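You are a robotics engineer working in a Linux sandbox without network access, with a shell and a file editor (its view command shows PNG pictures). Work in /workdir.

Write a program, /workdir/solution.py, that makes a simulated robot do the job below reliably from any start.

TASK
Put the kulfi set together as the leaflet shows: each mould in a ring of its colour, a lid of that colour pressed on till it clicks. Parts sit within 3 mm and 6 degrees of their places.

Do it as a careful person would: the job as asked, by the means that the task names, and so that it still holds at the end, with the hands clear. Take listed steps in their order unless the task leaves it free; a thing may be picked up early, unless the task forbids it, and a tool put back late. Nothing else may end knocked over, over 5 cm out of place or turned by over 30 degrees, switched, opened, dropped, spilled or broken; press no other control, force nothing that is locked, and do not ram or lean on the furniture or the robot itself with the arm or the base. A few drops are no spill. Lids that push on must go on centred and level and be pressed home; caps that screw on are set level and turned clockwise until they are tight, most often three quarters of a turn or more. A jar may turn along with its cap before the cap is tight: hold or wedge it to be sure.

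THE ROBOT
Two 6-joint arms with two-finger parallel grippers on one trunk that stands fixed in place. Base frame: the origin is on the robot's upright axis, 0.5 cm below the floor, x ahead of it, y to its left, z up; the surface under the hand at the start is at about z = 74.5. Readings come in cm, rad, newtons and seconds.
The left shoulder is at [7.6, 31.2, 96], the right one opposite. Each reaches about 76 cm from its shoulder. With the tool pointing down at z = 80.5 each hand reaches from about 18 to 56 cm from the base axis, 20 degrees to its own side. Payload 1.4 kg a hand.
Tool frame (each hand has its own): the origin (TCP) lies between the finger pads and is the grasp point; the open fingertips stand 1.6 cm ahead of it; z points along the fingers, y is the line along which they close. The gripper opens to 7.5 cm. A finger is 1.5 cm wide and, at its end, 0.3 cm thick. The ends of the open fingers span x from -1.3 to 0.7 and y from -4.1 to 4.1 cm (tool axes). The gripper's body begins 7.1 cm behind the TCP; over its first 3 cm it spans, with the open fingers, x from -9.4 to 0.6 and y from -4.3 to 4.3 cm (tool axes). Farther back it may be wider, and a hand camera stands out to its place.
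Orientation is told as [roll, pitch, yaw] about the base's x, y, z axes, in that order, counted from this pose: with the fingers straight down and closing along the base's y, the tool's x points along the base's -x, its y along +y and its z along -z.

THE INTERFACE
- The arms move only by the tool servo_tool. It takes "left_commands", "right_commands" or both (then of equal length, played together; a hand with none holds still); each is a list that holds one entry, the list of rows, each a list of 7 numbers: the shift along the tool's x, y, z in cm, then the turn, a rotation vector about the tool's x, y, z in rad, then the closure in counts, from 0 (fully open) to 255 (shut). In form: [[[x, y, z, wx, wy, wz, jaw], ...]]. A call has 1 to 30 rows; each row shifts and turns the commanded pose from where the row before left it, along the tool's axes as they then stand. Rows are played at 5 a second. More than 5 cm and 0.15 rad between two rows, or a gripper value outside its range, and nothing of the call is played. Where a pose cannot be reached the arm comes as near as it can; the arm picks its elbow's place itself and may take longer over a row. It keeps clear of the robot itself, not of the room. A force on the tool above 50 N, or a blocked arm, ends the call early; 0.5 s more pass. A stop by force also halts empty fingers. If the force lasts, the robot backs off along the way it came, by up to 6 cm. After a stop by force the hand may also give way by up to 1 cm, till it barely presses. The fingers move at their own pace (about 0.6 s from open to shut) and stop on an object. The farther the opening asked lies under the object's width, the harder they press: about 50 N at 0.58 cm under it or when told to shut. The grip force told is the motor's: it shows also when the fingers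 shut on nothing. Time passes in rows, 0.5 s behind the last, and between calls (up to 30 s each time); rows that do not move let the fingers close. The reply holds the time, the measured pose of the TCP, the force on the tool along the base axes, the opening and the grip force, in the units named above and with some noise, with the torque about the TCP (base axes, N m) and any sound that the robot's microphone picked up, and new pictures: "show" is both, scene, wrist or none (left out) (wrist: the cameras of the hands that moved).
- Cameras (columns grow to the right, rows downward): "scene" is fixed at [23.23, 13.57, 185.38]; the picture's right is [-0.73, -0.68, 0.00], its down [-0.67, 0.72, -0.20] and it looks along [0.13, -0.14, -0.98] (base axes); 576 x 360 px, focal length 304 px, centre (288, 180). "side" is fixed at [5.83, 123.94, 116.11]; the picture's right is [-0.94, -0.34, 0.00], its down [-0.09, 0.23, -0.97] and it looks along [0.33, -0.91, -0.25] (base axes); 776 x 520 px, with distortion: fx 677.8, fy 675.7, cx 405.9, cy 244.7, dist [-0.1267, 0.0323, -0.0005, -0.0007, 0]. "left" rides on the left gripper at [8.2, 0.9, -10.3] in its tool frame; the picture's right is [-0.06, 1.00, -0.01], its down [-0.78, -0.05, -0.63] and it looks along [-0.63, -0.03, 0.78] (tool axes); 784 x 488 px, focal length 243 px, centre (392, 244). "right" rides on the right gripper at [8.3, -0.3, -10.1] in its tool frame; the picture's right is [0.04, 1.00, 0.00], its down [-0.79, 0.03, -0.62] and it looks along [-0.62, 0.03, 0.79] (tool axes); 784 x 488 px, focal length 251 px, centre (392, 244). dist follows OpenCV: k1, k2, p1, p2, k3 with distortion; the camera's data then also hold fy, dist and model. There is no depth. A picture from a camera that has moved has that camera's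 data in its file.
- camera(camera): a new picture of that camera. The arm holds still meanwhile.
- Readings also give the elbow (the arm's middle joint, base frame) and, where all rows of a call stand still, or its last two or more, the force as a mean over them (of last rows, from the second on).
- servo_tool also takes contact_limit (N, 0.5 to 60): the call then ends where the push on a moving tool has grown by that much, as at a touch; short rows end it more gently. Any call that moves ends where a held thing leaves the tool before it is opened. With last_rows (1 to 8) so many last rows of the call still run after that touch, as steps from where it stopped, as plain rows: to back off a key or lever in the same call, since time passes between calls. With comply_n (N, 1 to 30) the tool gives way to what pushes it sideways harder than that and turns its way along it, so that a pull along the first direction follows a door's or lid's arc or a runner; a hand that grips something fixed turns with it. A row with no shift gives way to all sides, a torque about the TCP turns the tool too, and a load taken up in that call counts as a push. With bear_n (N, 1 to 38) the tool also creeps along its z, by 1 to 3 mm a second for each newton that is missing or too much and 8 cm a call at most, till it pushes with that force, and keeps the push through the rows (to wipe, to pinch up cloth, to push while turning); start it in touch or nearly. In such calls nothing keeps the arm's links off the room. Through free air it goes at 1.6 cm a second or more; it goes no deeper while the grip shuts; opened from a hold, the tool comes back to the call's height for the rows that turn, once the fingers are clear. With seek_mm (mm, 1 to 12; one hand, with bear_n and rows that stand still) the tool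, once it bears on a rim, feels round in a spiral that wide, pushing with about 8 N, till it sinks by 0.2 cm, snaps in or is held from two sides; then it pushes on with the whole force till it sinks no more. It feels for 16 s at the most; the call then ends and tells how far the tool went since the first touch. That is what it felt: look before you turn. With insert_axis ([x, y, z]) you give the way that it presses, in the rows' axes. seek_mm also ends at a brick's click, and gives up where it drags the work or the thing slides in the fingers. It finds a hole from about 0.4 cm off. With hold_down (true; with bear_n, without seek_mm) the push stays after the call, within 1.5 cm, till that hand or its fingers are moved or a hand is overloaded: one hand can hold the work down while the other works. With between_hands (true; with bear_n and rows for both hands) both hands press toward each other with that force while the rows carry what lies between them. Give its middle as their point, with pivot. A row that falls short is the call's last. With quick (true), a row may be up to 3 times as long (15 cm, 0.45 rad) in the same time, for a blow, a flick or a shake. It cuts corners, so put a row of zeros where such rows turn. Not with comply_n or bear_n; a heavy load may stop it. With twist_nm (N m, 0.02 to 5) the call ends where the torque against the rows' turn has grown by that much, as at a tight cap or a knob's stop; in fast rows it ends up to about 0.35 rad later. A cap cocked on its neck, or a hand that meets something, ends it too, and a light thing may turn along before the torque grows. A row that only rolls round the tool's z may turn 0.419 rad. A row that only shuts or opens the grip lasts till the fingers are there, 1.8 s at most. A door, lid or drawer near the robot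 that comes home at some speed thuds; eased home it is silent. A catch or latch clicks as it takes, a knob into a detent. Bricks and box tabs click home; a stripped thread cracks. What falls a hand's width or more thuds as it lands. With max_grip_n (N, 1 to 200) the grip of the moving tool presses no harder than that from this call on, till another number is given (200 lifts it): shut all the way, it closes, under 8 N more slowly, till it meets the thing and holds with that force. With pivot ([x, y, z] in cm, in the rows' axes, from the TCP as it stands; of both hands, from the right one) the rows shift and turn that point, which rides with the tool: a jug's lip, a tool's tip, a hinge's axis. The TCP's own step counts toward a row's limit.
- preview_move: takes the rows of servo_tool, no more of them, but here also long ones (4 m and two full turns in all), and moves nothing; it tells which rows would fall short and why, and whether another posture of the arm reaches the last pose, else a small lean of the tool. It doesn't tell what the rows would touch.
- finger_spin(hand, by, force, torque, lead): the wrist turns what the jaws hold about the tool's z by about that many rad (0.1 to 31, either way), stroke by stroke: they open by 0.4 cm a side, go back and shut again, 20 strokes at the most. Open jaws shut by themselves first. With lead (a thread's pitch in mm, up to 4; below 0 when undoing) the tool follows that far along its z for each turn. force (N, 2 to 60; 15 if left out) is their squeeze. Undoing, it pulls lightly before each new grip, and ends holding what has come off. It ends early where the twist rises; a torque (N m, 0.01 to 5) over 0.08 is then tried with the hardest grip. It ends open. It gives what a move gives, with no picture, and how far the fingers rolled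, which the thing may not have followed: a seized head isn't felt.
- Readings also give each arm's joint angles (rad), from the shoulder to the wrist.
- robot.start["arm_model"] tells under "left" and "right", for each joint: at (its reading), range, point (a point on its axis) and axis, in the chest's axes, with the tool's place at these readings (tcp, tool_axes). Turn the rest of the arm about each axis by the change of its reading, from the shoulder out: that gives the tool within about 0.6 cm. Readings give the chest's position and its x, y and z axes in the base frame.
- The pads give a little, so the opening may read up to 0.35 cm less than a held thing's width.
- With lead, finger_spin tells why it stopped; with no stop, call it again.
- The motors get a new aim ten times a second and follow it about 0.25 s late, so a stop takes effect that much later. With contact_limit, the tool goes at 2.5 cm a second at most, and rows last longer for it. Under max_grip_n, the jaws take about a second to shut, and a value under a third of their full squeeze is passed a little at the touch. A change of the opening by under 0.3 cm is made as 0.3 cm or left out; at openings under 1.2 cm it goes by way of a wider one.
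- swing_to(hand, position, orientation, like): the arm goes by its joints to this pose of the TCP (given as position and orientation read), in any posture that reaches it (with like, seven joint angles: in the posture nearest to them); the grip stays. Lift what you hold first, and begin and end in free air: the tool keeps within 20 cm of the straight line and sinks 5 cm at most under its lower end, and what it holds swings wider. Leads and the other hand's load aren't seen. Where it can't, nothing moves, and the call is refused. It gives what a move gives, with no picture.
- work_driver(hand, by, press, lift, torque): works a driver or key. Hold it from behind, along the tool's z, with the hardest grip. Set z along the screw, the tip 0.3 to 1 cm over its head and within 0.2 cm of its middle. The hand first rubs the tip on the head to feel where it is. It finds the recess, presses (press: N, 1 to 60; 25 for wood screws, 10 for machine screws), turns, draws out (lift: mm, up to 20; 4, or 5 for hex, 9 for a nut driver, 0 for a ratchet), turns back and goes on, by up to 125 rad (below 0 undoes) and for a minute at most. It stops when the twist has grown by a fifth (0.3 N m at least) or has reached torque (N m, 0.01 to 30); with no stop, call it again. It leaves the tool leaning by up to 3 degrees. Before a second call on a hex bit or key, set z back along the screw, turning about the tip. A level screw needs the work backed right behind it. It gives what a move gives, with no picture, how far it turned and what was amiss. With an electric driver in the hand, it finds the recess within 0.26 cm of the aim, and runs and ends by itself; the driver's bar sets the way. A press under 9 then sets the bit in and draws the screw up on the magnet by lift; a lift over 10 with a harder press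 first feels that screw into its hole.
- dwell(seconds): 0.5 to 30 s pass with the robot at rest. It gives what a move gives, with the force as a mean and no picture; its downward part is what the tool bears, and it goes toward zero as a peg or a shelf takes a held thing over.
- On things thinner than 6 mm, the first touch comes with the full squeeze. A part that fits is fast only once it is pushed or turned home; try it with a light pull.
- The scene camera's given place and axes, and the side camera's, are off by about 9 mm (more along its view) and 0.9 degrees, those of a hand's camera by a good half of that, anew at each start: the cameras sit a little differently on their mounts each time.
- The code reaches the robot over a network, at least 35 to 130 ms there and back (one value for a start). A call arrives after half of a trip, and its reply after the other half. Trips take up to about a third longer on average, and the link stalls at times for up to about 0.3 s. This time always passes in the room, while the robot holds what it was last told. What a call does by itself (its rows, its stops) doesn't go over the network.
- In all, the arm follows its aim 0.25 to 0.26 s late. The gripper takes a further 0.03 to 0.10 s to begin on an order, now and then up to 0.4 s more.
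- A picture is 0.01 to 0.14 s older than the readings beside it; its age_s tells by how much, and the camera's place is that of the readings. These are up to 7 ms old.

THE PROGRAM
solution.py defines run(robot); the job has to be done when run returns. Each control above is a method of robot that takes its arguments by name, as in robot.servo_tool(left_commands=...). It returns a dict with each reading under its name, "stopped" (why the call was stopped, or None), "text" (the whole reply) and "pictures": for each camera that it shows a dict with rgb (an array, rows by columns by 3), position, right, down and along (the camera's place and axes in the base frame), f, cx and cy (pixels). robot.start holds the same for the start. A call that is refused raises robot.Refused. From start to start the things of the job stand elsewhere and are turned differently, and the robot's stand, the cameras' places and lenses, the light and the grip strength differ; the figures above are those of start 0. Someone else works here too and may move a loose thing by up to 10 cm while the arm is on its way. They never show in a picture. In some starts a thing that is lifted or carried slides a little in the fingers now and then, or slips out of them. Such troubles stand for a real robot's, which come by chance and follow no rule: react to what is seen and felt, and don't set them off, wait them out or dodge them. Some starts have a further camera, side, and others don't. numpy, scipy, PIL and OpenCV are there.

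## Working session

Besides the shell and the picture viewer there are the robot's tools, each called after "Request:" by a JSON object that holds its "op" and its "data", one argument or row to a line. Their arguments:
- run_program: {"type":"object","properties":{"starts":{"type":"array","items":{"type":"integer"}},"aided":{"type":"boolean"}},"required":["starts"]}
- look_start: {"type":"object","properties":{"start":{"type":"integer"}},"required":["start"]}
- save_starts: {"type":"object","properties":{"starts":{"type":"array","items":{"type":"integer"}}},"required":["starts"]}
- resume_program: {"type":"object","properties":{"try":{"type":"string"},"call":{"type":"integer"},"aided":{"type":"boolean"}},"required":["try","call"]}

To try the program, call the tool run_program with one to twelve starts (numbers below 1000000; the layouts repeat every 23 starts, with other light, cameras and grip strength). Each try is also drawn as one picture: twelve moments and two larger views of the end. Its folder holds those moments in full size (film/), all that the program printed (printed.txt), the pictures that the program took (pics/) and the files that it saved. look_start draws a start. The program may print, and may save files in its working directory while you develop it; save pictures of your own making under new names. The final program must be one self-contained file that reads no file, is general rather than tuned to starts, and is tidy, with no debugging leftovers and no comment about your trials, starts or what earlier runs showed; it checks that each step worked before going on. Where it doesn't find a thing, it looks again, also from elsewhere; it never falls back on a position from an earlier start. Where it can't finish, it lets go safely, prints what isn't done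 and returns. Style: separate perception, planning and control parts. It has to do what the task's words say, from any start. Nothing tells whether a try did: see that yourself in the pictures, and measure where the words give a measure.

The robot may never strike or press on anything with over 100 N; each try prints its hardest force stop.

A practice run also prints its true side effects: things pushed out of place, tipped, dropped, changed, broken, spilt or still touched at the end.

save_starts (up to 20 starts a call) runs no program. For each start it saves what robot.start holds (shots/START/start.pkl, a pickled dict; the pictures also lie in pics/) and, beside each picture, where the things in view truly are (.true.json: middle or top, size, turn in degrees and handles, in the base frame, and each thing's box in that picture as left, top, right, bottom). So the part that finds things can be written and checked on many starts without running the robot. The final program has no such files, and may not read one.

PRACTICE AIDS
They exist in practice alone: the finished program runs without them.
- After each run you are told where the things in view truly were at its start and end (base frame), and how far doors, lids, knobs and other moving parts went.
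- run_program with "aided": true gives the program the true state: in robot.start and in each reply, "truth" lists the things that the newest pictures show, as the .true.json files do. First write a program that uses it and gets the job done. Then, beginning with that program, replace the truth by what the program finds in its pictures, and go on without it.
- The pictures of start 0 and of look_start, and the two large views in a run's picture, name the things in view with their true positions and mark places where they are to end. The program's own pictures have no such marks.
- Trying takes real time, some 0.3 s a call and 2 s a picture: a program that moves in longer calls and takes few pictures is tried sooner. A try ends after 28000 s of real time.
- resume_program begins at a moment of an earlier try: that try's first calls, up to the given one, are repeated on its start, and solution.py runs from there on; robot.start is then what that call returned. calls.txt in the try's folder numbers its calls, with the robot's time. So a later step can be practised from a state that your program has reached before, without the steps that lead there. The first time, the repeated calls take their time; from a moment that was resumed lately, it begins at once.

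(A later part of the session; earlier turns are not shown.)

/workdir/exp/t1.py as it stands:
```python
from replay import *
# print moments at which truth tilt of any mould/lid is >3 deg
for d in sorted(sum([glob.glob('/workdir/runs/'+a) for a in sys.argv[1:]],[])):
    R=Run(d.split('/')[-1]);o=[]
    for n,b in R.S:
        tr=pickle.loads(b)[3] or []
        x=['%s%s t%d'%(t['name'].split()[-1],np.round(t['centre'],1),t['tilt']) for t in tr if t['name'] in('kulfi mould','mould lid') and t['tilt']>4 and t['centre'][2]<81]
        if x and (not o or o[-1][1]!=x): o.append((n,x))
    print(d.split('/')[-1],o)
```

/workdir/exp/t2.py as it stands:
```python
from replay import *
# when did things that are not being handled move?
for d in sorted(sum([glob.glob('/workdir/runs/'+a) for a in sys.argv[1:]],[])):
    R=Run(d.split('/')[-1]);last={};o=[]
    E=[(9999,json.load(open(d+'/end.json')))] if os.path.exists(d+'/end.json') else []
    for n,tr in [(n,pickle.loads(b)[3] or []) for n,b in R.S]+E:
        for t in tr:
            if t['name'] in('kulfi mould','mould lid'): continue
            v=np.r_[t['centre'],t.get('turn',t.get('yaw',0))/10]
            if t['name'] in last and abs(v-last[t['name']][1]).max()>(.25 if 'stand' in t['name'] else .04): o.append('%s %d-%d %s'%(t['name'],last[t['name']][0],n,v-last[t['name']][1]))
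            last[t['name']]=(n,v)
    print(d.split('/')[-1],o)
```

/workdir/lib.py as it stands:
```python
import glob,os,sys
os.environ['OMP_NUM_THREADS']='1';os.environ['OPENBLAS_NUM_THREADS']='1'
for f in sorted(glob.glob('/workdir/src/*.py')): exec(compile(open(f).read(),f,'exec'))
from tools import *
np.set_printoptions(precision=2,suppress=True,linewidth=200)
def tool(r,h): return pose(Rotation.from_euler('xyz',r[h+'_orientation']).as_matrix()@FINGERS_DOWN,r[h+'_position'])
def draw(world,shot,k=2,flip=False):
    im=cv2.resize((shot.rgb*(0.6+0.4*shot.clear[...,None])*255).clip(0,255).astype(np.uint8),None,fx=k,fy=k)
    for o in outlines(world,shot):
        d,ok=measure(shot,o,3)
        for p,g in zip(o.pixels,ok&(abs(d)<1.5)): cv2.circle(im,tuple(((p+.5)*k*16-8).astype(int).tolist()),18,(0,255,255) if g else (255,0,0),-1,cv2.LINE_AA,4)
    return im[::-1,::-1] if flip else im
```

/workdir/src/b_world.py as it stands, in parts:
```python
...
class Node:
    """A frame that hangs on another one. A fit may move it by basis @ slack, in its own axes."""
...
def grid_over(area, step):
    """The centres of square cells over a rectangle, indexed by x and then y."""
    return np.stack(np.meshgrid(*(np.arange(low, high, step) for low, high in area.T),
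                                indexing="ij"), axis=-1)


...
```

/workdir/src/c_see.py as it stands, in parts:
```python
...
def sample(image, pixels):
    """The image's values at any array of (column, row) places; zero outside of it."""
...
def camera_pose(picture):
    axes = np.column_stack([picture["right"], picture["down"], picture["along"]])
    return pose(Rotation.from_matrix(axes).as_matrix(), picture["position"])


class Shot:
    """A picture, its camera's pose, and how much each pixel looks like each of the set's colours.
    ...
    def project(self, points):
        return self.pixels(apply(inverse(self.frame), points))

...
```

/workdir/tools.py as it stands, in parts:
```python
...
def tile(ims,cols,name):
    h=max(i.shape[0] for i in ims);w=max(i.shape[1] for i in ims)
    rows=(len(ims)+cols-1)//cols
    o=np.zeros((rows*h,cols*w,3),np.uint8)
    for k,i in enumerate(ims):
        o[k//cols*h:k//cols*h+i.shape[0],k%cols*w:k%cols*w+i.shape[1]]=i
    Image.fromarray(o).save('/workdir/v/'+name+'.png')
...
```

View /workdir/runs/019_start53/film.png

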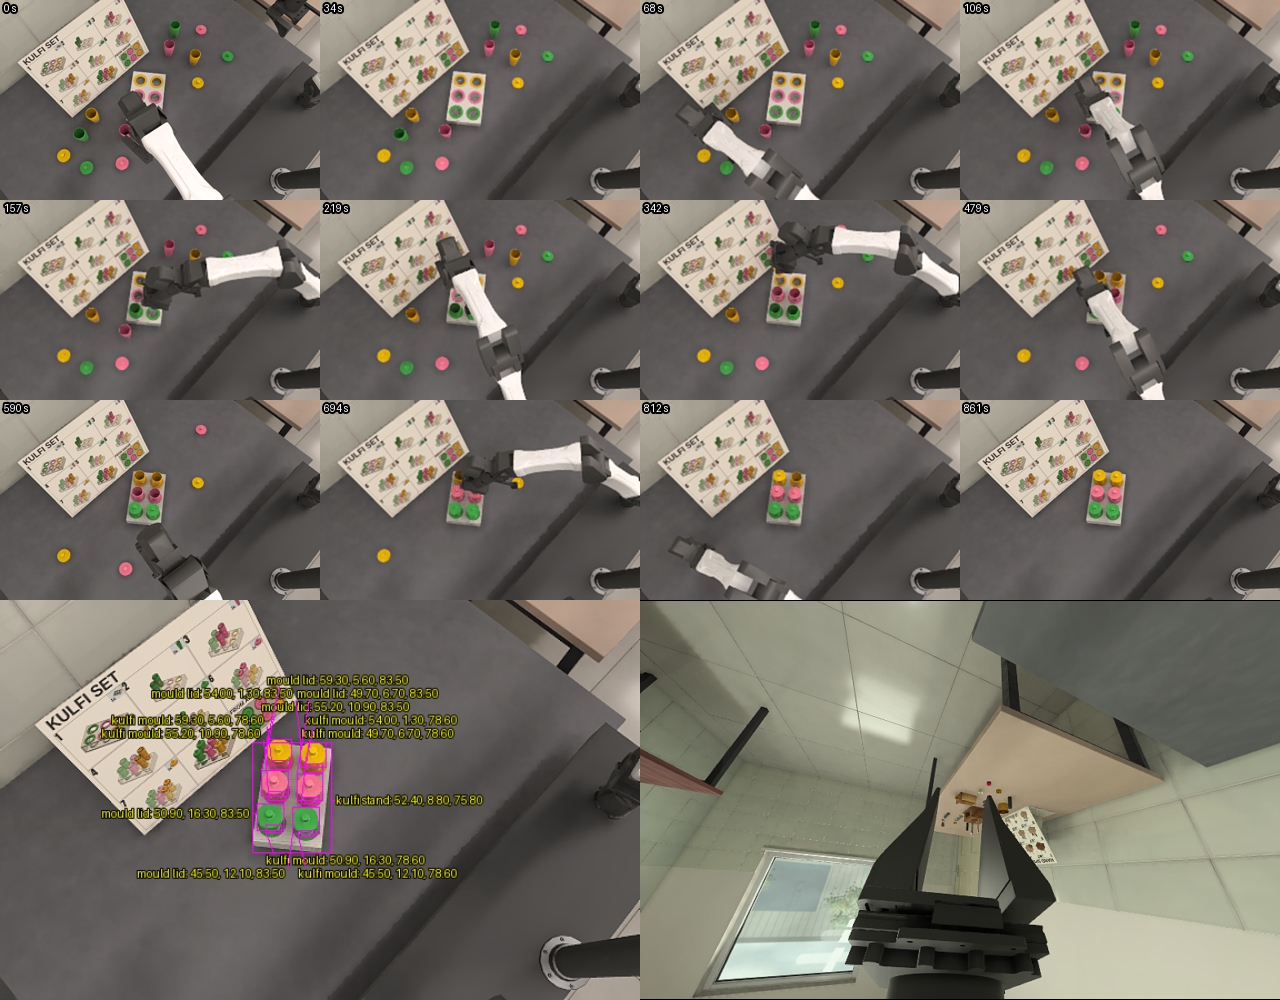

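```bash
cd /workdir && ls runs/019_start53/pics | head -30; cat tools.py; python - <<'E'
from lib import *
ims=[]
for s in (53,45,46,47):
    f=sorted(glob.glob(f'runs/019_start{s}/pics/*_scene.png'))[1]
    p=json.load(open(f[:-4]+'.json'));p['rgb']=np.array(Image.open(f).convert('RGB'))
    sh=Shot(p,Node(camera_pose(p)))
    g=grid_over(np.array([[38.,-25],[100,35]]),0.08)[::-1,::-1]
    ims.append(sample(p['rgb'],sh.project(np.dstack([g,np.full(g.shape[:2],80)]))))
tile(ims,2,'a')
E
```

```text
000_left.json
000_left.png
000_right.json
000_right.png
000_scene.json
000_scene.png
000_side.json
000_side.png
009_scene.json
009_scene.png
011_left.json
011_left.png
014_left.json
014_left.png
016_left.json
016_left.png
019_left.json
019_left.png
023_right.json
023_right.png
026_right.json
026_right.png
028_right.json
028_right.png
031_right.json
031_right.png
034_scene.json
034_scene.png
038_left.json
038_left.png
import pickle,json,glob,numpy as np,cv2
from PIL import Image
def start(n): return pickle.load(open(f'/workdir/shots/{n}/start.pkl','rb'))
def truth(n):
    out=[]
    for f in sorted(glob.glob(f'/workdir/shots/{n}/pics/*.true.json'),key=lambda f:'scene' not in f):
        for t in json.load(open(f))['things']:
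            if not any(o['name']==t['name'] and o['centre']==t['centre'] for o in out): out.append(t)
    return out
def tile(ims,cols,name):
    h=max(i.shape[0] for i in ims);w=max(i.shape[1] for i in ims)
    rows=(len(ims)+cols-1)//cols
    o=np.zeros((rows*h,cols*w,3),np.uint8)
    for k,i in enumerate(ims):
        o[k//cols*h:k//cols*h+i.shape[0],k%cols*w:k%cols*w+i.shape[1]]=i
    Image.fromarray(o).save('/workdir/v/'+name+'.png')
def log(run):
    return pickle.load(open(glob.glob(f'/workdir/runs/{run:03d}_*/log.pkl')[0],'rb'))
def log(run,st='*'):
    return pickle.load(open(sorted(glob.glob(f'/workdir/runs/{run:03d}_start{st}/log.pkl'))[0],'rb'))
def plot(series,w=520,h=300,title='',line=True):
    im=np.full((h,w,3),255,np.uint8);A=np.concatenate([np.c_[x,y] for x,y in series]);lo,hi=A.min(0),A.max(0)
    f=lambda P:(((P-lo)/(hi-lo+1e-9))*[w-20,-(h-30)]+[10,h-10]).astype(np.int32)
    z=f(np.zeros(2));cv2.line(im,(0,int(z[1])),(w,int(z[1])),(200,200,200));cv2.line(im,(int(z[0]),0),(int(z[0]),h),(200,200,200))
    for (x,y),c in zip(series,[(220,0,0),(0,0,220),(0,150,0),(200,120,0),(120,0,160),(0,0,0)]):
        P=f(np.c_[x,y])
        if line:cv2.polylines(im,[P],False,c,1,cv2.LINE_AA)
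        for p in P:cv2.circle(im,tuple(map(int,p)),2,c,-1)
    cv2.putText(im,title+' x%.3g..%.3g y%.3g..%.3g'%(lo[0],hi[0],lo[1],hi[1]),(5,14),0,.45,(0,0,0));im[0]=0;im[:,0]=0
    return im
```

View /workdir/v/a.png

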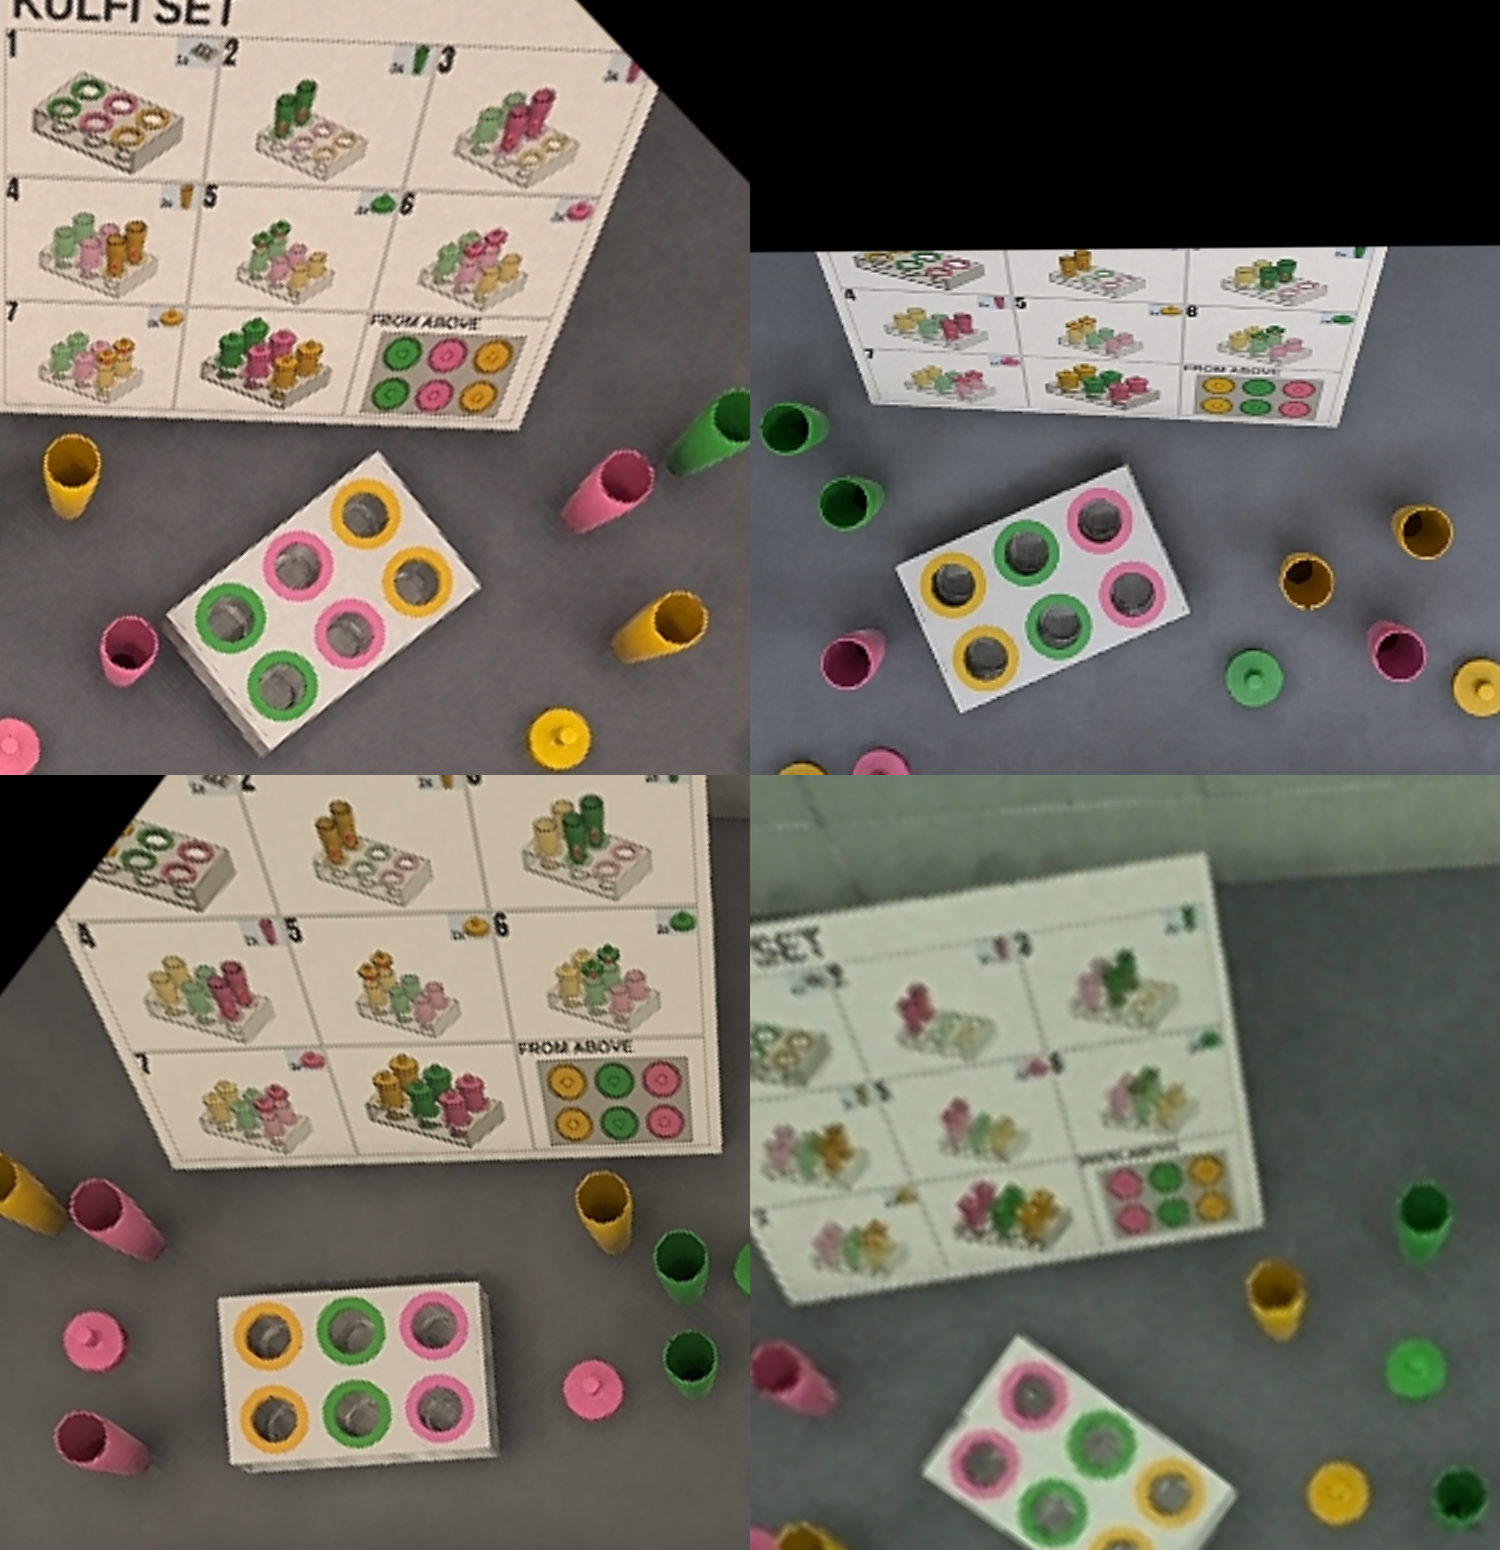

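Request:
{"op": "run_program", "data": {
  "starts": [48,49,50,51,37,38,39,40,41,42,43,44],
  "aided": true
}}

```text
start 48: the program ran to its end; ended at 770 s after 615 calls; force stops 0; side effects: none; picture: runs/020_start48/film.png
truly, at the start (base frame, cm): kulfi stand middle [43.5, 11.9, 76.8], turned -49.0 degrees; kulfi mould middle [58.8, -11.8, 79.1], turned 119.0 degrees; kulfi mould middle [63.8, 33.6, 79.1], turned 113.0 degrees; kulfi mould middle [51.5, -14.7, 79.1], turned 94.0 degrees; kulfi mould middle [52.2, 34.6, 79.1], turned 87.0 degrees; kulfi mould middle [59.6, -1.1, 79.1], turned 129.0 degrees; kulfi mould middle [41.0, 31.0, 79.1], turned 74.0 degrees; mould lid middle [34.8, 44.0, 76.0], turned 107.0 degrees; mould lid middle [43.1, 50.7, 76.0], turned 85.0 degrees; mould lid middle [63.2, -24.1, 76.0], turned 86.0 degrees; mould lid middle [49.4, -5.8, 76.0], turned 104.0 degrees; mould lid middle [43.3, -24.2, 76.0], turned 73.0 degrees; mould lid middle [51.9, 45.6, 76.0], turned 70.0 degrees; mill case middle [18.5, 57.1, 81.6], turned -151.0 degrees; vacuum flask middle [68.5, 47.4, 87.7], turned -175.0 degrees
truly, at the end (base frame, cm): kulfi stand middle [43.6, 11.9, 76.8], turned -49.0 degrees; kulfi mould middle [36.1, 15.1, 79.8], turned 157.0 degrees; kulfi mould middle [41.6, 19.7, 79.8], turned 81.0 degrees; kulfi mould middle [40.9, 9.6, 79.8], turned 122.0 degrees; kulfi mould middle [46.4, 14.2, 79.8], turned 59.0 degrees; kulfi mould middle [45.6, 4.1, 79.8], turned -165.0 degrees; kulfi mould middle [51.2, 8.8, 79.8], turned 48.0 degrees; mould lid middle [36.1, 15.1, 85.0], turned 29.0 degrees; mould lid middle [41.6, 19.7, 85.0], turned 28.0 degrees; mould lid middle [40.9, 9.6,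 85.0], turned 128.0 degrees; mould lid middle [46.4, 14.2, 85.0], turned 122.0 degrees; mould lid middle [45.6, 4.1, 85.0], turned 105.0 degrees; mould lid middle [51.2, 8.8, 85.0], turned 26.0 degrees; mill case middle [18.5, 57.1, 81.6], turned -151.0 degrees
calls 614 cpu 33

start 49: the program ran to its end; ended at 890 s after 615 calls; force stops 0; side effects: none; picture: runs/020_start49/film.png
truly, at the start (base frame, cm): kulfi stand middle [55.4, 11.4, 77.1], turned -88.0 degrees; kulfi mould middle [56.8, -8.9, 79.3], turned 89.0 degrees; kulfi mould middle [59.3, 28.1, 79.3], turned 100.0 degrees; kulfi mould middle [54.6, -14.7, 79.3], turned 100.0 degrees; kulfi mould middle [46.8, 28.2, 79.3], turned 118.0 degrees; kulfi mould middle [62.5, 33.2, 79.3], turned 83.0 degrees; kulfi mould middle [39.7, -4.0, 79.3], turned 108.0 degrees; mould lid middle [68.0, 41.5, 76.2], turned 82.0 degrees; mould lid middle [49.7, -9.2, 76.2], turned 75.0 degrees; mould lid middle [46.6, -26.4, 76.2], turned 49.0 degrees; mould lid middle [64.0, -23.6, 76.2], turned 132.0 degrees; mould lid middle [47.5, 41.5, 76.2], turned 96.0 degrees; mould lid middle [44.6, 48.3, 76.2], turned 98.0 degrees; steel tumbler middle [59.4, -41.8, 79.4], turned -148.0 degrees
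truly, at the end (base frame, cm): kulfi stand middle [55.4, 11.4, 77.1], turned -88.0 degrees; kulfi mould middle [51.6, 18.5, 80.0], turned 73.0 degrees; kulfi mould middle [58.9, 18.8, 80.0], turned 49.0 degrees; kulfi mould middle [51.8, 11.3, 80.0], turned 126.0 degrees; kulfi mould middle [59.1, 11.5, 80.0], turned 130.0 degrees; kulfi mould middle [52.0, 3.9, 80.0], turned 24.0 degrees; kulfi mould middle [59.3, 4.2, 80.0], turned 103.0 degrees; mould lid middle [51.6, 18.5, 85.2], turned 58.0 degrees; mould lid middle [58.9, 18.8, 85.2], turned 104.0 degrees; mould lid middle [59.1, 11.5, 85.2], turned 82.0 degrees; mould lid middle [51.8, 11.3, 85.2], turned 144.0 degrees; mould lid middle [52.0, 3.9, 85.2], turned 51.0 degrees; mould lid middle [59.3, 4.2, 85.2], turned 59.0 degrees
calls 614 cpu 45

start 50: the program ran to its end; ended at 952 s after 722 calls; force stops 0; side effects: none; picture: runs/020_start50/film.png
truly, at the start (base frame, cm): kulfi stand middle [53.8, 11.6, 76.2], turned -79.0 degrees; kulfi mould middle [59.8, -15.3, 78.2], turned 57.0 degrees; kulfi mould middle [32.1, 18.7, 78.2], turned 91.0 degrees; kulfi mould middle [60.5, 45.7, 78.2], turned 52.0 degrees; kulfi mould middle [39.3, -8.1, 78.2], turned 104.0 degrees; kulfi mould middle [54.4, -7.4, 78.2], turned 110.0 degrees; kulfi mould middle [48.5, 32.3, 78.2], turned 82.0 degrees; mould lid middle [62.9, -25.3, 75.3], turned 102.0 degrees; mould lid middle [37.2, 30.6, 75.3], turned 53.0 degrees; mould lid middle [44.5, 47.4, 75.3], turned 98.0 degrees; mould lid middle [42.4, -1.3, 75.3], turned 117.0 degrees; mould lid middle [53.0, 52.3, 75.3], turned 68.0 degrees; mould lid middle [46.7, -17.8, 75.3], turned 98.0 degrees; washing-up liquid middle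 [46.9, -37.9, 85.2], turned 90.0 degrees; mill case middle [29.8, 64.7, 81.1], turned -63.0 degrees
truly, at the end (base frame, cm): kulfi stand middle [53.9, 11.6, 76.2], turned -79.0 degrees; kulfi mould middle [49.2, 17.5, 78.9], turned 91.0 degrees; kulfi mould middle [55.9, 18.8, 78.9], turned 143.0 degrees; kulfi mould middle [50.6, 10.9, 78.9], turned -12.0 degrees; kulfi mould middle [57.2, 12.2, 78.9], turned 112.0 degrees; kulfi mould middle [58.5, 5.7, 78.9], turned 127.0 degrees; kulfi mould middle [51.9, 4.3, 78.9], turned -128.0 degrees; mould lid middle [49.2, 17.5, 83.7], turned 157.0 degrees; mould lid middle [55.9, 18.8, 83.7], turned 84.0 degrees; mould lid middle [57.2, 12.2, 83.7], turned 96.0 degrees; mould lid middle [50.6, 10.9, 83.7], turned 137.0 degrees; mould lid middle [58.5, 5.7, 83.7], turned 43.0 degrees; mould lid middle [51.9, 4.3, 83.7], turned 118.0 degrees; mill case middle [29.8, 64.7, 81.1], turned -63.0 degrees; washing-up liquid middle [46.9, -37.9, 85.2], turned 90.0 degrees
Looking again, as the arm stopped in row 8 (left hand): the held thing left the tool.
calls 721 cpu 58

start 51: the program ran to its end; ended at 752 s after 592 calls; force stops 0; side effects: none; picture: runs/020_start51/film.png
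truly, at the start (base frame, cm): kulfi stand middle [43.8, 13.5, 76.6], turned -83.0 degrees; kulfi mould middle [43.0, 30.0, 78.9], turned 81.0 degrees; kulfi mould middle [63.3, -1.1, 78.9], turned 74.0 degrees; kulfi mould middle [58.7, -7.8, 78.9], turned 99.0 degrees; kulfi mould middle [65.1, 27.4, 78.9], turned 128.0 degrees; kulfi mould middle [56.5, 17.7, 78.9], turned 93.0 degrees; kulfi mould middle [35.5, -6.1, 78.9], turned 63.0 degrees; mould lid middle [38.0, -21.5, 75.7], turned 73.0 degrees; mould lid middle [56.5, 51.8, 75.7], turned 82.0 degrees; mould lid middle [50.1, 36.9, 75.7], turned 101.0 degrees; mould lid middle [69.7, -16.2, 75.7], turned 81.0 degrees; mould lid middle [45.7, -12.8, 75.7], turned 108.0 degrees; mould lid middle [35.7, 37.3, 75.7], turned 132.0 degrees; mill case middle [63.5, -33.5, 81.3], turned 112.0 degrees; tumbler middle [17.0, 51.1, 78.8], turned 43.0 degrees
truly, at the end (base frame, cm): kulfi stand middle [43.8, 13.5, 76.6], turned -83.0 degrees; kulfi mould middle [46.5, 21.4, 79.7], turned 69.0 degrees; kulfi mould middle [39.2, 20.5, 79.7], turned 90.0 degrees; kulfi mould middle [40.1, 13.0, 79.7], turned 126.0 degrees; kulfi mould middle [47.5, 13.9, 79.7], turned 86.0 degrees; kulfi mould middle [41.1, 5.7, 79.7], turned 72.0 degrees; kulfi mould middle [48.5, 6.5, 79.7], turned 73.0 degrees; mould lid middle [39.2, 20.5, 85.0], turned 116.0 degrees; mould lid middle [46.5, 21.4, 85.0], turned 47.0 degrees; mould lid middle [47.5, 13.9, 85.0], turned 71.0 degrees; mould lid middle [40.1, 13.0, 85.0], turned 121.0 degrees; mould lid middle [41.1, 5.7, 85.0], turned 129.0 degrees; mould lid middle [48.5, 6.5, 85.0], turned 90.0 degrees; tumbler middle [17.0, 51.1, 78.8], turned 43.0 degrees
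calls 591 cpu 38

start 37: the program ran to its end; ended at 826 s after 674 calls; force stops 0; side effects: none; picture: runs/020_start37/film.png
truly, at the start (base frame, cm): kulfi stand middle [55.5, 13.0, 76.9], turned -90.0 degrees; kulfi mould middle [64.2, 37.2, 79.0], turned 91.0 degrees; kulfi mould middle [50.9, 27.4, 79.0], turned 78.0 degrees; kulfi mould middle [58.5, -4.5, 79.0], turned 109.0 degrees; kulfi mould middle [44.1, -13.7, 79.0], turned 77.0 degrees; kulfi mould middle [57.4, -11.7, 79.0], turned 100.0 degrees; kulfi mould middle [42.1, 21.4, 79.0], turned 80.0 degrees; mould lid middle [65.6, -28.0, 76.1], turned 123.0 degrees; mould lid middle [40.4, 44.2, 76.1], turned 97.0 degrees; mould lid middle [55.8, 34.9, 76.1], turned 54.0 degrees; mould lid middle [46.2, 36.7, 76.1], turned 95.0 degrees; mould lid middle [38.0, -30.3, 76.1], turned 92.0 degrees; mould lid middle [42.5, -2.0, 76.1], turned 137.0 degrees; mill case middle [28.4, 61.6, 81.9], turned -88.0 degrees; water bottle middle [61.0, -45.1, 88.1], turned -31.0 degrees; pepper mill middle [57.1, 53.6, 83.8], turned 175.0 degrees
truly, at the end (base frame, cm): kulfi stand middle [55.5, 13.0, 76.9], turned -90.0 degrees; kulfi mould middle [58.8, 19.6, 79.7], turned 84.0 degrees; kulfi mould middle [52.2, 19.6, 79.7], turned 81.0 degrees; kulfi mould middle [52.2, 13.0, 79.7], turned 102.0 degrees; kulfi mould middle [59.0, 13.0, 79.7], turned 135.0 degrees; kulfi mould middle [52.2, 6.3, 79.7], turned 132.0 degrees; kulfi mould middle [58.9, 6.3, 79.7], turned 97.0 degrees; mould lid middle [52.2, 19.6, 84.4], turned -152.0 degrees; mould lid middle [58.8, 19.6, 84.4], turned 76.0 degrees; mould lid middle [59.0, 13.0, 84.4], turned 56.0 degrees; mould lid middle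 [52.2, 13.0, 84.4], turned 65.0 degrees; mould lid middle [52.2, 6.3, 84.4], turned 131.0 degrees; mould lid middle [58.9, 6.3, 84.4], turned 166.0 degrees; mill case middle [28.4, 61.6, 81.9], turned -88.0 degrees
calls 673 cpu 41

start 38: the program ran to its end; ended at 908 s after 685 calls; force stops 0; side effects: none; picture: runs/020_start38/film.png
truly, at the start (base frame, cm): kulfi stand middle [51.0, 9.0, 75.7], turned -119.0 degrees; kulfi mould middle [60.2, -12.5, 77.8], turned 64.0 degrees; kulfi mould middle [68.3, 33.5, 77.8], turned 86.0 degrees; kulfi mould middle [47.1, -18.1, 77.8], turned 87.0 degrees; kulfi mould middle [58.7, 28.8, 77.8], turned 85.0 degrees; kulfi mould middle [48.1, 29.3, 77.8], turned 82.0 degrees; kulfi mould middle [36.4, -15.4, 77.8], turned 102.0 degrees; mould lid middle [57.6, -20.4, 74.9], turned 109.0 degrees; mould lid middle [40.3, -30.3, 74.9], turned 84.0 degrees; mould lid middle [35.8, 37.0, 74.9], turned 101.0 degrees; mould lid middle [58.6, 48.9, 74.9], turned 81.0 degrees; mould lid middle [46.0, -10.4, 74.9], turned 68.0 degrees; mould lid middle [58.3, 38.8, 74.9], turned 61.0 degrees; canister middle [29.1, -50.5, 81.8], turned -129.0 degrees; steel tumbler middle [45.8, 43.8, 78.2], turned 8.0 degrees; dark green bottle middle [64.4, -33.2, 86.1], turned -48.0 degrees
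truly, at the end (base frame, cm): kulfi stand middle [51.0, 9.0, 75.7], turned -119.0 degrees; kulfi mould middle [51.4, 16.6, 78.5], turned 54.0 degrees; kulfi mould middle [57.3, 13.3, 78.5], turned 64.0 degrees; kulfi mould middle [48.1, 10.6, 78.5], turned 91.0 degrees; kulfi mould middle [54.1, 7.3, 78.5], turned 116.0 degrees; kulfi mould middle [44.8, 4.7, 78.5], turned 10.0 degrees; kulfi mould middle [50.8, 1.4, 78.5], turned 110.0 degrees; mould lid middle [51.4, 16.6, 83.4], turned -180.0 degrees; mould lid middle [57.3, 13.3, 83.4], turned 164.0 degrees; mould lid middle [54.1, 7.3, 83.4], turned 62.0 degrees; mould lid middle [48.1, 10.6, 83.4], turned 61.0 degrees; mould lid middle [44.8, 4.7, 83.4], turned 84.0 degrees; mould lid middle [50.8, 1.4, 83.4], turned 7.0 degrees; canister middle [29.1, -50.5, 81.8], turned -129.0 degrees
calls 684 cpu 44

start 39: the program ran to its end; ended at 846 s after 673 calls; force stops 0; side effects: none; picture: runs/020_start39/film.png
truly, at the start (base frame, cm): kulfi stand middle [51.6, 12.4, 75.9], turned -94.0 degrees; kulfi mould middle [55.0, -23.4, 77.9], turned 90.0 degrees; kulfi mould middle [66.8, -7.3, 77.9], turned 65.0 degrees; kulfi mould middle [42.9, -20.5, 77.9], turned 79.0 degrees; kulfi mould middle [38.5, 26.3, 77.9], turned 134.0 degrees; kulfi mould middle [59.3, 34.8, 77.9], turned 51.0 degrees; kulfi mould middle [48.5, 27.1, 77.9], turned 111.0 degrees; mould lid middle [52.8, 33.8, 75.0], turned 99.0 degrees; mould lid middle [55.7, 50.0, 75.0], turned 70.0 degrees; mould lid middle [66.4, -26.5, 75.0], turned 123.0 degrees; mould lid middle [37.0, -0.9, 75.0], turned 107.0 degrees; mould lid middle [43.4, 46.8, 75.0], turned 93.0 degrees; mould lid middle [47.4, -29.8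, 75.0], turned 127.0 degrees; mill case middle [21.3, 61.0, 80.8], turned 37.0 degrees; canister middle [38.9, -47.8, 82.0], turned 66.0 degrees
truly, at the end (base frame, cm): kulfi stand middle [51.7, 12.5, 75.9], turned -94.0 degrees; kulfi mould middle [55.5, 18.9, 78.5], turned 154.0 degrees; kulfi mould middle [48.9, 19.3, 78.5], turned 95.0 degrees; kulfi mould middle [48.5, 12.8, 78.5], turned 111.0 degrees; kulfi mould middle [55.0, 12.3, 78.5], turned 81.0 degrees; kulfi mould middle [48.0, 6.2, 78.5], turned 87.0 degrees; kulfi mould middle [54.5, 5.6, 78.5], turned 71.0 degrees; mould lid middle [55.5, 18.9, 83.3], turned 82.0 degrees; mould lid middle [48.9, 19.3, 83.3], turned 33.0 degrees; mould lid middle [48.5, 12.8, 83.3], turned 166.0 degrees; mould lid middle [55.0, 12.3, 83.3], turned 133.0 degrees; mould lid middle [54.5, 5.6, 83.3], turned 43.0 degrees; mould lid middle [48.0, 6.2, 83.3], turned 168.0 degrees; mill case middle [21.3, 61.0, 80.8], turned 37.0 degrees; canister middle [38.9, -47.8, 82.0], turned 66.0 degrees
calls 672 cpu 42

start 40: the program ran to its end; ended at 139 s after 76 calls; force stops 0; side effects: none; picture: runs/020_start40/film.png
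truly, at the start (base frame, cm): kulfi stand middle [52.9, 3.2, 76.1], turned -84.0 degrees; kulfi mould middle [63.0, 24.9, 78.1], turned 65.0 degrees; kulfi mould middle [49.8, -29.3, 78.1], turned 112.0 degrees; kulfi mould middle [57.4, -31.4, 78.1], turned 95.0 degrees; kulfi mould middle [46.4, 19.5, 78.1], turned 77.0 degrees; kulfi mould middle [55.2, 21.7, 78.1], turned 90.0 degrees; kulfi mould middle [59.3, -15.9, 78.1], turned 78.0 degrees; mould lid middle [44.0, 32.4, 75.3], turned 72.0 degrees; mould lid middle [43.5, -14.4, 75.3], turned 42.0 degrees; mould lid middle [48.1, 39.3, 75.3], turned 57.0 degrees; mould lid middle [53.7, -41.3, 75.3], turned 44.0 degrees; mould lid middle [42.8, -27.8, 75.3], turned 91.0 degrees; mould lid middle [70.3, 36.4, 75.3], turned 82.0 degrees; pepper mill middle [36.8, -44.8, 82.9], turned -42.0 degrees; dark green bottle middle [59.4, 59.6, 86.5], turned -80.0 degrees
truly, at the end (base frame, cm): kulfi stand middle [52.9, 3.2, 76.1], turned -84.0 degrees; kulfi mould middle [63.0, 24.9, 78.1], turned 65.0 degrees; kulfi mould middle [49.8, -29.3, 78.1], turned 112.0 degrees; kulfi mould middle [57.4, -31.4, 78.1], turned 95.0 degrees; kulfi mould middle [46.4, 19.5, 78.1], turned 77.0 degrees; kulfi mould middle [55.2, 21.7, 78.1], turned 90.0 degrees; kulfi mould middle [59.3, -15.9, 78.1], turned 78.0 degrees; mould lid middle [44.0, 32.4, 75.3], turned 72.0 degrees; mould lid middle [43.5, -14.4, 75.3], turned 42.0 degrees; mould lid middle [48.1, 39.3, 75.3], turned 57.0 degrees; mould lid middle [53.7, -41.3, 75.3], turned 44.0 degrees; mould lid middle [42.8, -27.8, 75.3], turned 91.0 degrees; mould lid middle [70.3, 36.4, 75.3], turned 82.0 degrees; pepper mill middle [36.8, -44.8, 82.9], turned -42.0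 degrees
A try failed, as the stand is not to be seen.
A try failed, as the stand is not to be seen.
A try failed, as the stand is not to be seen.
Not done: the set was not found, so nothing is put together.
calls 75 cpu 5

start 41: the program ran to its end; ended at 874 s after 704 calls; force stops 0; side effects: none; picture: runs/020_start41/film.png
truly, at the start (base frame, cm): kulfi stand middle [53.7, 12.1, 76.1], turned -94.0 degrees; kulfi mould middle [63.6, -3.1, 78.2], turned 87.0 degrees; kulfi mould middle [57.9, -6.5, 78.2], turned 119.0 degrees; kulfi mould middle [41.7, 31.3, 78.2], turned 65.0 degrees; kulfi mould middle [50.9, 41.3, 78.2], turned 67.0 degrees; kulfi mould middle [60.1, 36.2, 78.2], turned 125.0 degrees; kulfi mould middle [38.8, -13.8, 78.2], turned 93.0 degrees; mould lid middle [52.1, 49.4, 75.2], turned 101.0 degrees; mould lid middle [63.6, -21.6, 75.2], turned 82.0 degrees; mould lid middle [52.7, -15.2, 75.2], turned 131.0 degrees; mould lid middle [37.4, -1.4, 75.2], turned 73.0 degrees; mould lid middle [44.4, 41.3, 75.2], turned 107.0 degrees; mould lid middle [44.3, 52.9, 75.2], turned 90.0 degrees; pepper mill middle [53.3, -40.8, 82.9], turned -28.0 degrees
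truly, at the end (base frame, cm): kulfi stand middle [53.7, 12.1, 76.1], turned -94.0 degrees; kulfi mould middle [50.9, 19.3, 78.9], turned 102.0 degrees; kulfi mould middle [57.7, 18.7, 78.9], turned 117.0 degrees; kulfi mould middle [50.3, 12.3, 78.9], turned 19.0 degrees; kulfi mould middle [57.2, 11.9, 78.9], turned -22.0 degrees; kulfi mould middle [49.8, 5.4, 78.9], turned 157.0 degrees; kulfi mould middle [56.6, 4.9, 78.9], turned 80.0 degrees; mould lid middle [57.7, 18.7, 83.8], turned 78.0 degrees; mould lid middle [50.9, 19.3, 83.8], turned 179.0 degrees; mould lid middle [50.3, 12.3, 83.8], turned 177.0 degrees; mould lid middle [57.2, 11.9, 83.8], turned 124.0 degrees; mould lid middle [56.6, 4.9, 83.8], turned 62.0 degrees; mould lid middle [49.8, 5.4, 83.8], turned 30.0 degrees
Looking again, as the fingers missed the green lid.
Looking again, as the green mould is not where it was.
calls 703 cpu 49

start 42: the program ran to its end; ended at 833 s after 656 calls; force stops 0; side effects: none; picture: runs/020_start42/film.png
truly, at the start (base frame, cm): kulfi stand middle [49.2, 11.0, 76.8], turned -43.0 degrees; kulfi mould middle [56.7, -10.8, 78.9], turned 60.0 degrees; kulfi mould middle [55.5, 35.1, 78.9], turned 61.0 degrees; kulfi mould middle [62.9, -8.4, 78.9], turned 114.0 degrees; kulfi mould middle [42.3, 31.2, 78.9], turned 122.0 degrees; kulfi mould middle [58.5, 43.0, 78.9], turned 77.0 degrees; kulfi mould middle [45.0, -13.8, 78.9], turned 110.0 degrees; mould lid middle [49.9, 52.3, 76.0], turned 115.0 degrees; mould lid middle [67.9, -21.1, 76.0], turned 106.0 degrees; mould lid middle [34.5, 47.8, 76.0], turned 89.0 degrees; mould lid middle [41.9, -24.8, 76.0], turned 94.0 degrees; mould lid middle [47.8, -7.3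, 76.0], turned 111.0 degrees; mould lid middle [46.3, 41.3, 76.0], turned 109.0 degrees; canister middle [16.2, 59.0, 82.8], turned 22.0 degrees
truly, at the end (base frame, cm): kulfi stand middle [49.2, 11.0, 76.8], turned -43.0 degrees; kulfi mould middle [42.0, 13.2, 79.6], turned 91.0 degrees; kulfi mould middle [46.6, 18.1, 79.6], turned 39.0 degrees; kulfi mould middle [46.9, 8.5, 79.6], turned 162.0 degrees; kulfi mould middle [51.6, 13.5, 79.6], turned 103.0 degrees; kulfi mould middle [56.6, 8.8, 79.6], turned 40.0 degrees; kulfi mould middle [51.9, 3.8, 79.6], turned 136.0 degrees; mould lid middle [46.6, 18.1, 84.5], turned 71.0 degrees; mould lid middle [42.0, 13.2, 84.5], turned 151.0 degrees; mould lid middle [51.6, 13.5, 84.5], turned 37.0 degrees; mould lid middle [46.9, 8.5, 84.5], turned 127.0 degrees; mould lid middle [56.6, 8.8, 84.5], turned 131.0 degrees; mould lid middle [51.9, 3.8, 84.5], turned 63.0 degrees; canister middle [16.2, 59.0, 82.8], turned 22.0 degrees
Looking again, as the pink mould is not where it was.
calls 655 cpu 43

start 43: the program ran to its end; ended at 796 s after 653 calls; force stops 0; side effects: none; picture: runs/020_start43/film.png
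truly, at the start (base frame, cm): kulfi stand middle [48.9, 4.4, 77.1], turned -45.0 degrees; kulfi mould middle [57.9, -16.2, 79.4], turned 121.0 degrees; kulfi mould middle [49.9, 25.1, 79.4], turned 87.0 degrees; kulfi mould middle [39.8, -24.1, 79.4], turned 116.0 degrees; kulfi mould middle [61.8, 24.4, 79.4], turned 70.0 degrees; kulfi mould middle [47.9, -23.3, 79.4], turned 107.0 degrees; kulfi mould middle [60.8, 30.8, 79.4], turned 116.0 degrees; mould lid middle [70.0, -21.5, 76.2], turned 114.0 degrees; mould lid middle [50.8, -13.8, 76.2], turned 86.0 degrees; mould lid middle [50.5, 32.8, 76.2], turned 103.0 degrees; mould lid middle [65.5, 41.7, 76.2], turned 116.0 degrees; mould lid middle [42.5, 38.5, 76.2], turned 121.0 degrees; mould lid middle [39.9, -32.8, 76.2], turned 76.0 degrees; dark green bottle middle [40.8, 59.9, 87.3], turned 81.0 degrees; canister middle [59.5, 60.8, 83.0], turned -137.0 degrees
truly, at the end (base frame, cm): kulfi stand middle [49.0, 4.4, 77.1], turned -45.0 degrees; kulfi mould middle [41.2, 7.2, 80.2], turned 153.0 degrees; kulfi mould middle [46.5, 12.3, 80.2], turned 69.0 degrees; kulfi mould middle [51.7, 7.0, 80.2], turned 158.0 degrees; kulfi mould middle [46.4, 1.8, 80.2], turned 119.0 degrees; kulfi mould middle [51.6, -3.4, 80.2], turned 103.0 degrees; kulfi mould middle [56.9, 1.7, 80.2], turned 90.0 degrees; mould lid middle [41.2, 7.2, 85.4], turned 153.0 degrees; mould lid middle [46.5, 12.3, 85.4], turned 113.0 degrees; mould lid middle [51.7, 7.0, 85.4], turned 77.0 degrees; mould lid middle [46.4, 1.8, 85.4], turned 68.0 degrees; mould lid middle [56.9, 1.7, 85.4], turned 77.0 degrees; mould lid middle [51.6, -3.4, 85.4], turned 111.0 degrees; dark green bottle middle [40.8, 59.9, 87.3], turned 81.0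 degrees
Looking again, as the green lid is not where it was.
calls 652 cpu 37

start 44: the program ran to its end; ended at 783 s after 607 calls; force stops 0; side effects: none; picture: runs/020_start44/film.png
truly, at the start (base frame, cm): kulfi stand middle [45.4, 3.1, 76.0], turned -81.0 degrees; kulfi mould middle [59.4, -24.5, 78.1], turned 70.0 degrees; kulfi mould middle [57.6, 26.5, 78.1], turned 63.0 degrees; kulfi mould middle [72.5, 21.1, 78.1], turned 74.0 degrees; kulfi mould middle [42.2, 19.6, 78.1], turned 117.0 degrees; kulfi mould middle [63.3, -19.6, 78.1], turned 83.0 degrees; kulfi mould middle [51.6, -24.9, 78.1], turned 81.0 degrees; mould lid middle [42.3, 29.2, 75.2], turned 79.0 degrees; mould lid middle [43.3, -37.6, 75.2], turned 102.0 degrees; mould lid middle [59.2, -41.2, 75.2], turned 80.0 degrees; mould lid middle [51.1, -18.7, 75.2], turned 108.0 degrees; mould lid middle [69.2, 36.1, 75.2], turned 64.0 degrees; mould lid middle [47.5, 39.1, 75.2], turned 116.0 degrees; tumbler middle [34.5, -55.6, 78.4], turned 44.0 degrees
truly, at the end (base frame, cm): kulfi stand middle [45.4, 3.1, 76.0], turned -81.0 degrees; kulfi mould middle [41.0, 9.4, 78.8], turned 100.0 degrees; kulfi mould middle [47.8, 10.3, 78.8], turned 42.0 degrees; kulfi mould middle [42.1, 2.6, 78.8], turned 6.0 degrees; kulfi mould middle [48.9, 3.7, 78.8], turned 88.0 degrees; kulfi mould middle [43.1, -4.2, 78.8], turned 111.0 degrees; kulfi mould middle [49.9, -3.2, 78.8], turned 132.0 degrees; mould lid middle [47.8, 10.3, 83.7], turned 54.0 degrees; mould lid middle [41.0, 9.4, 83.7], turned 162.0 degrees; mould lid middle [48.9, 3.7, 83.7], turned 131.0 degrees; mould lid middle [42.1, 2.6, 83.7], turned 137.0 degrees; mould lid middle [43.1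, -4.2, 83.7], turned 18.0 degrees; mould lid middle [49.9, -3.2, 83.7], turned 68.0 degrees; tumbler middle [34.5, -55.6, 78.4], turned 44.0 degrees
calls 606 cpu 37
```

```bash
cd /workdir; python exp/sum.py 020; cd exp; python t1.py '020*' | grep -v '\[\]$'; python t2.py '020*' | grep -v '\[\]$'
```

```text
020_start37 OK   m6 l6 dz 0.0 673 snaps [23, 22, 19, 24, 24, 24] |  
020_start38 OK   m6 l6 dz 0.0 684 snaps [10, 6, 8, 10, 12, 10] |  
020_start39 OK   m6 l6 dz 0.0 672 snaps [13, 20, 7, 22, 14, 14] |  
020_start40 FAIL m0 l0 dz 0.0 75 snaps [] | 25 stand is not to be seen; 50 stand is not to be seen; 75 stand is not to be seen 
020_start41 OK   m6 l6 dz 0.0 703 snaps [5, 2, 9, 10, 9, 9] | 508 fingers missed green lid; 535 green mould moved 
020_start42 OK   m6 l6 dz 0.0 655 snaps [16, 22, 18, 23, 19, 18] | 133 pink mould moved 
020_start43 OK   m6 l6 dz 0.0 652 snaps [17, 13, 23, 21, 18, 17] | 446 green lid moved 
020_start44 OK   m6 l6 dz 0.0 606 snaps [11, 16, 15, 14, 6, 19] |  
020_start48 OK   m6 l6 dz 0.0 614 snaps [15, 13, 16, 10, 13, 15] |  
020_start49 OK   m6 l6 dz 0.0 614 snaps [14, 8, 21, 16, 11, 11] |  
020_start50 OK   m6 l6 dz 0.0 721 snaps [23, 24, 23, 22, 25, 24] | 293  row 8 (left hand): held thing left tool 
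020_start51 OK   m6 l6 dz 0.0 591 snaps [10, 10, 10, 8, 9, 9] |  
020_start50 [(298, ['mould[47.  38.1 75.8] t84'])]
```

```bash
cd /workdir && ls runs/020_start40/pics/*.png | head -16 | xargs -n1 basename | tr '\n' ' '; grep WORLD runs/020_start40/trace.txt | cut -c1-300; python - <<'E'
from lib import *
fs=sorted(glob.glob('runs/020_start40/pics/*.png'));fs=[f for f in fs if '000_' not in f][:9]
tile([np.array(Image.open(fs[i]).convert('RGB')) for i in (0,3,4,7)],2,'a')
E
```

```text
000_left.png 000_right.png 000_scene.png 000_side.png 009_scene.png 011_left.png 014_left.png 016_left.png 019_left.png 023_right.png 026_right.png 028_right.png 031_right.png 041_scene.png 043_left.png 046_left.png   25 WORLD False 0.8s s 1.0000 z 74.50 stand [0. 0.] 0.0  [('mould', 'pink'), ('mould', 'yellow'), ('mould', 'green'), ('lid', 'pink'), ('lid', 'yellow'), ('lid', 'green')]
  50 WORLD False 0.8s s 1.0000 z 74.50 stand [0. 0.] 0.0  [('mould', 'pink'), ('mould', 'yellow'), ('mould', 'green'), ('lid', 'pink'), ('lid', 'yellow'), ('lid', 'green')]
  75 WORLD False 0.8s s 1.0000 z 74.50 stand [0. 0.] 0.0  [('mould', 'pink'), ('mould', 'yellow'), ('mould', 'green'), ('lid', 'pink'), ('lid', 'yellow'), ('lid', 'green')]
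```

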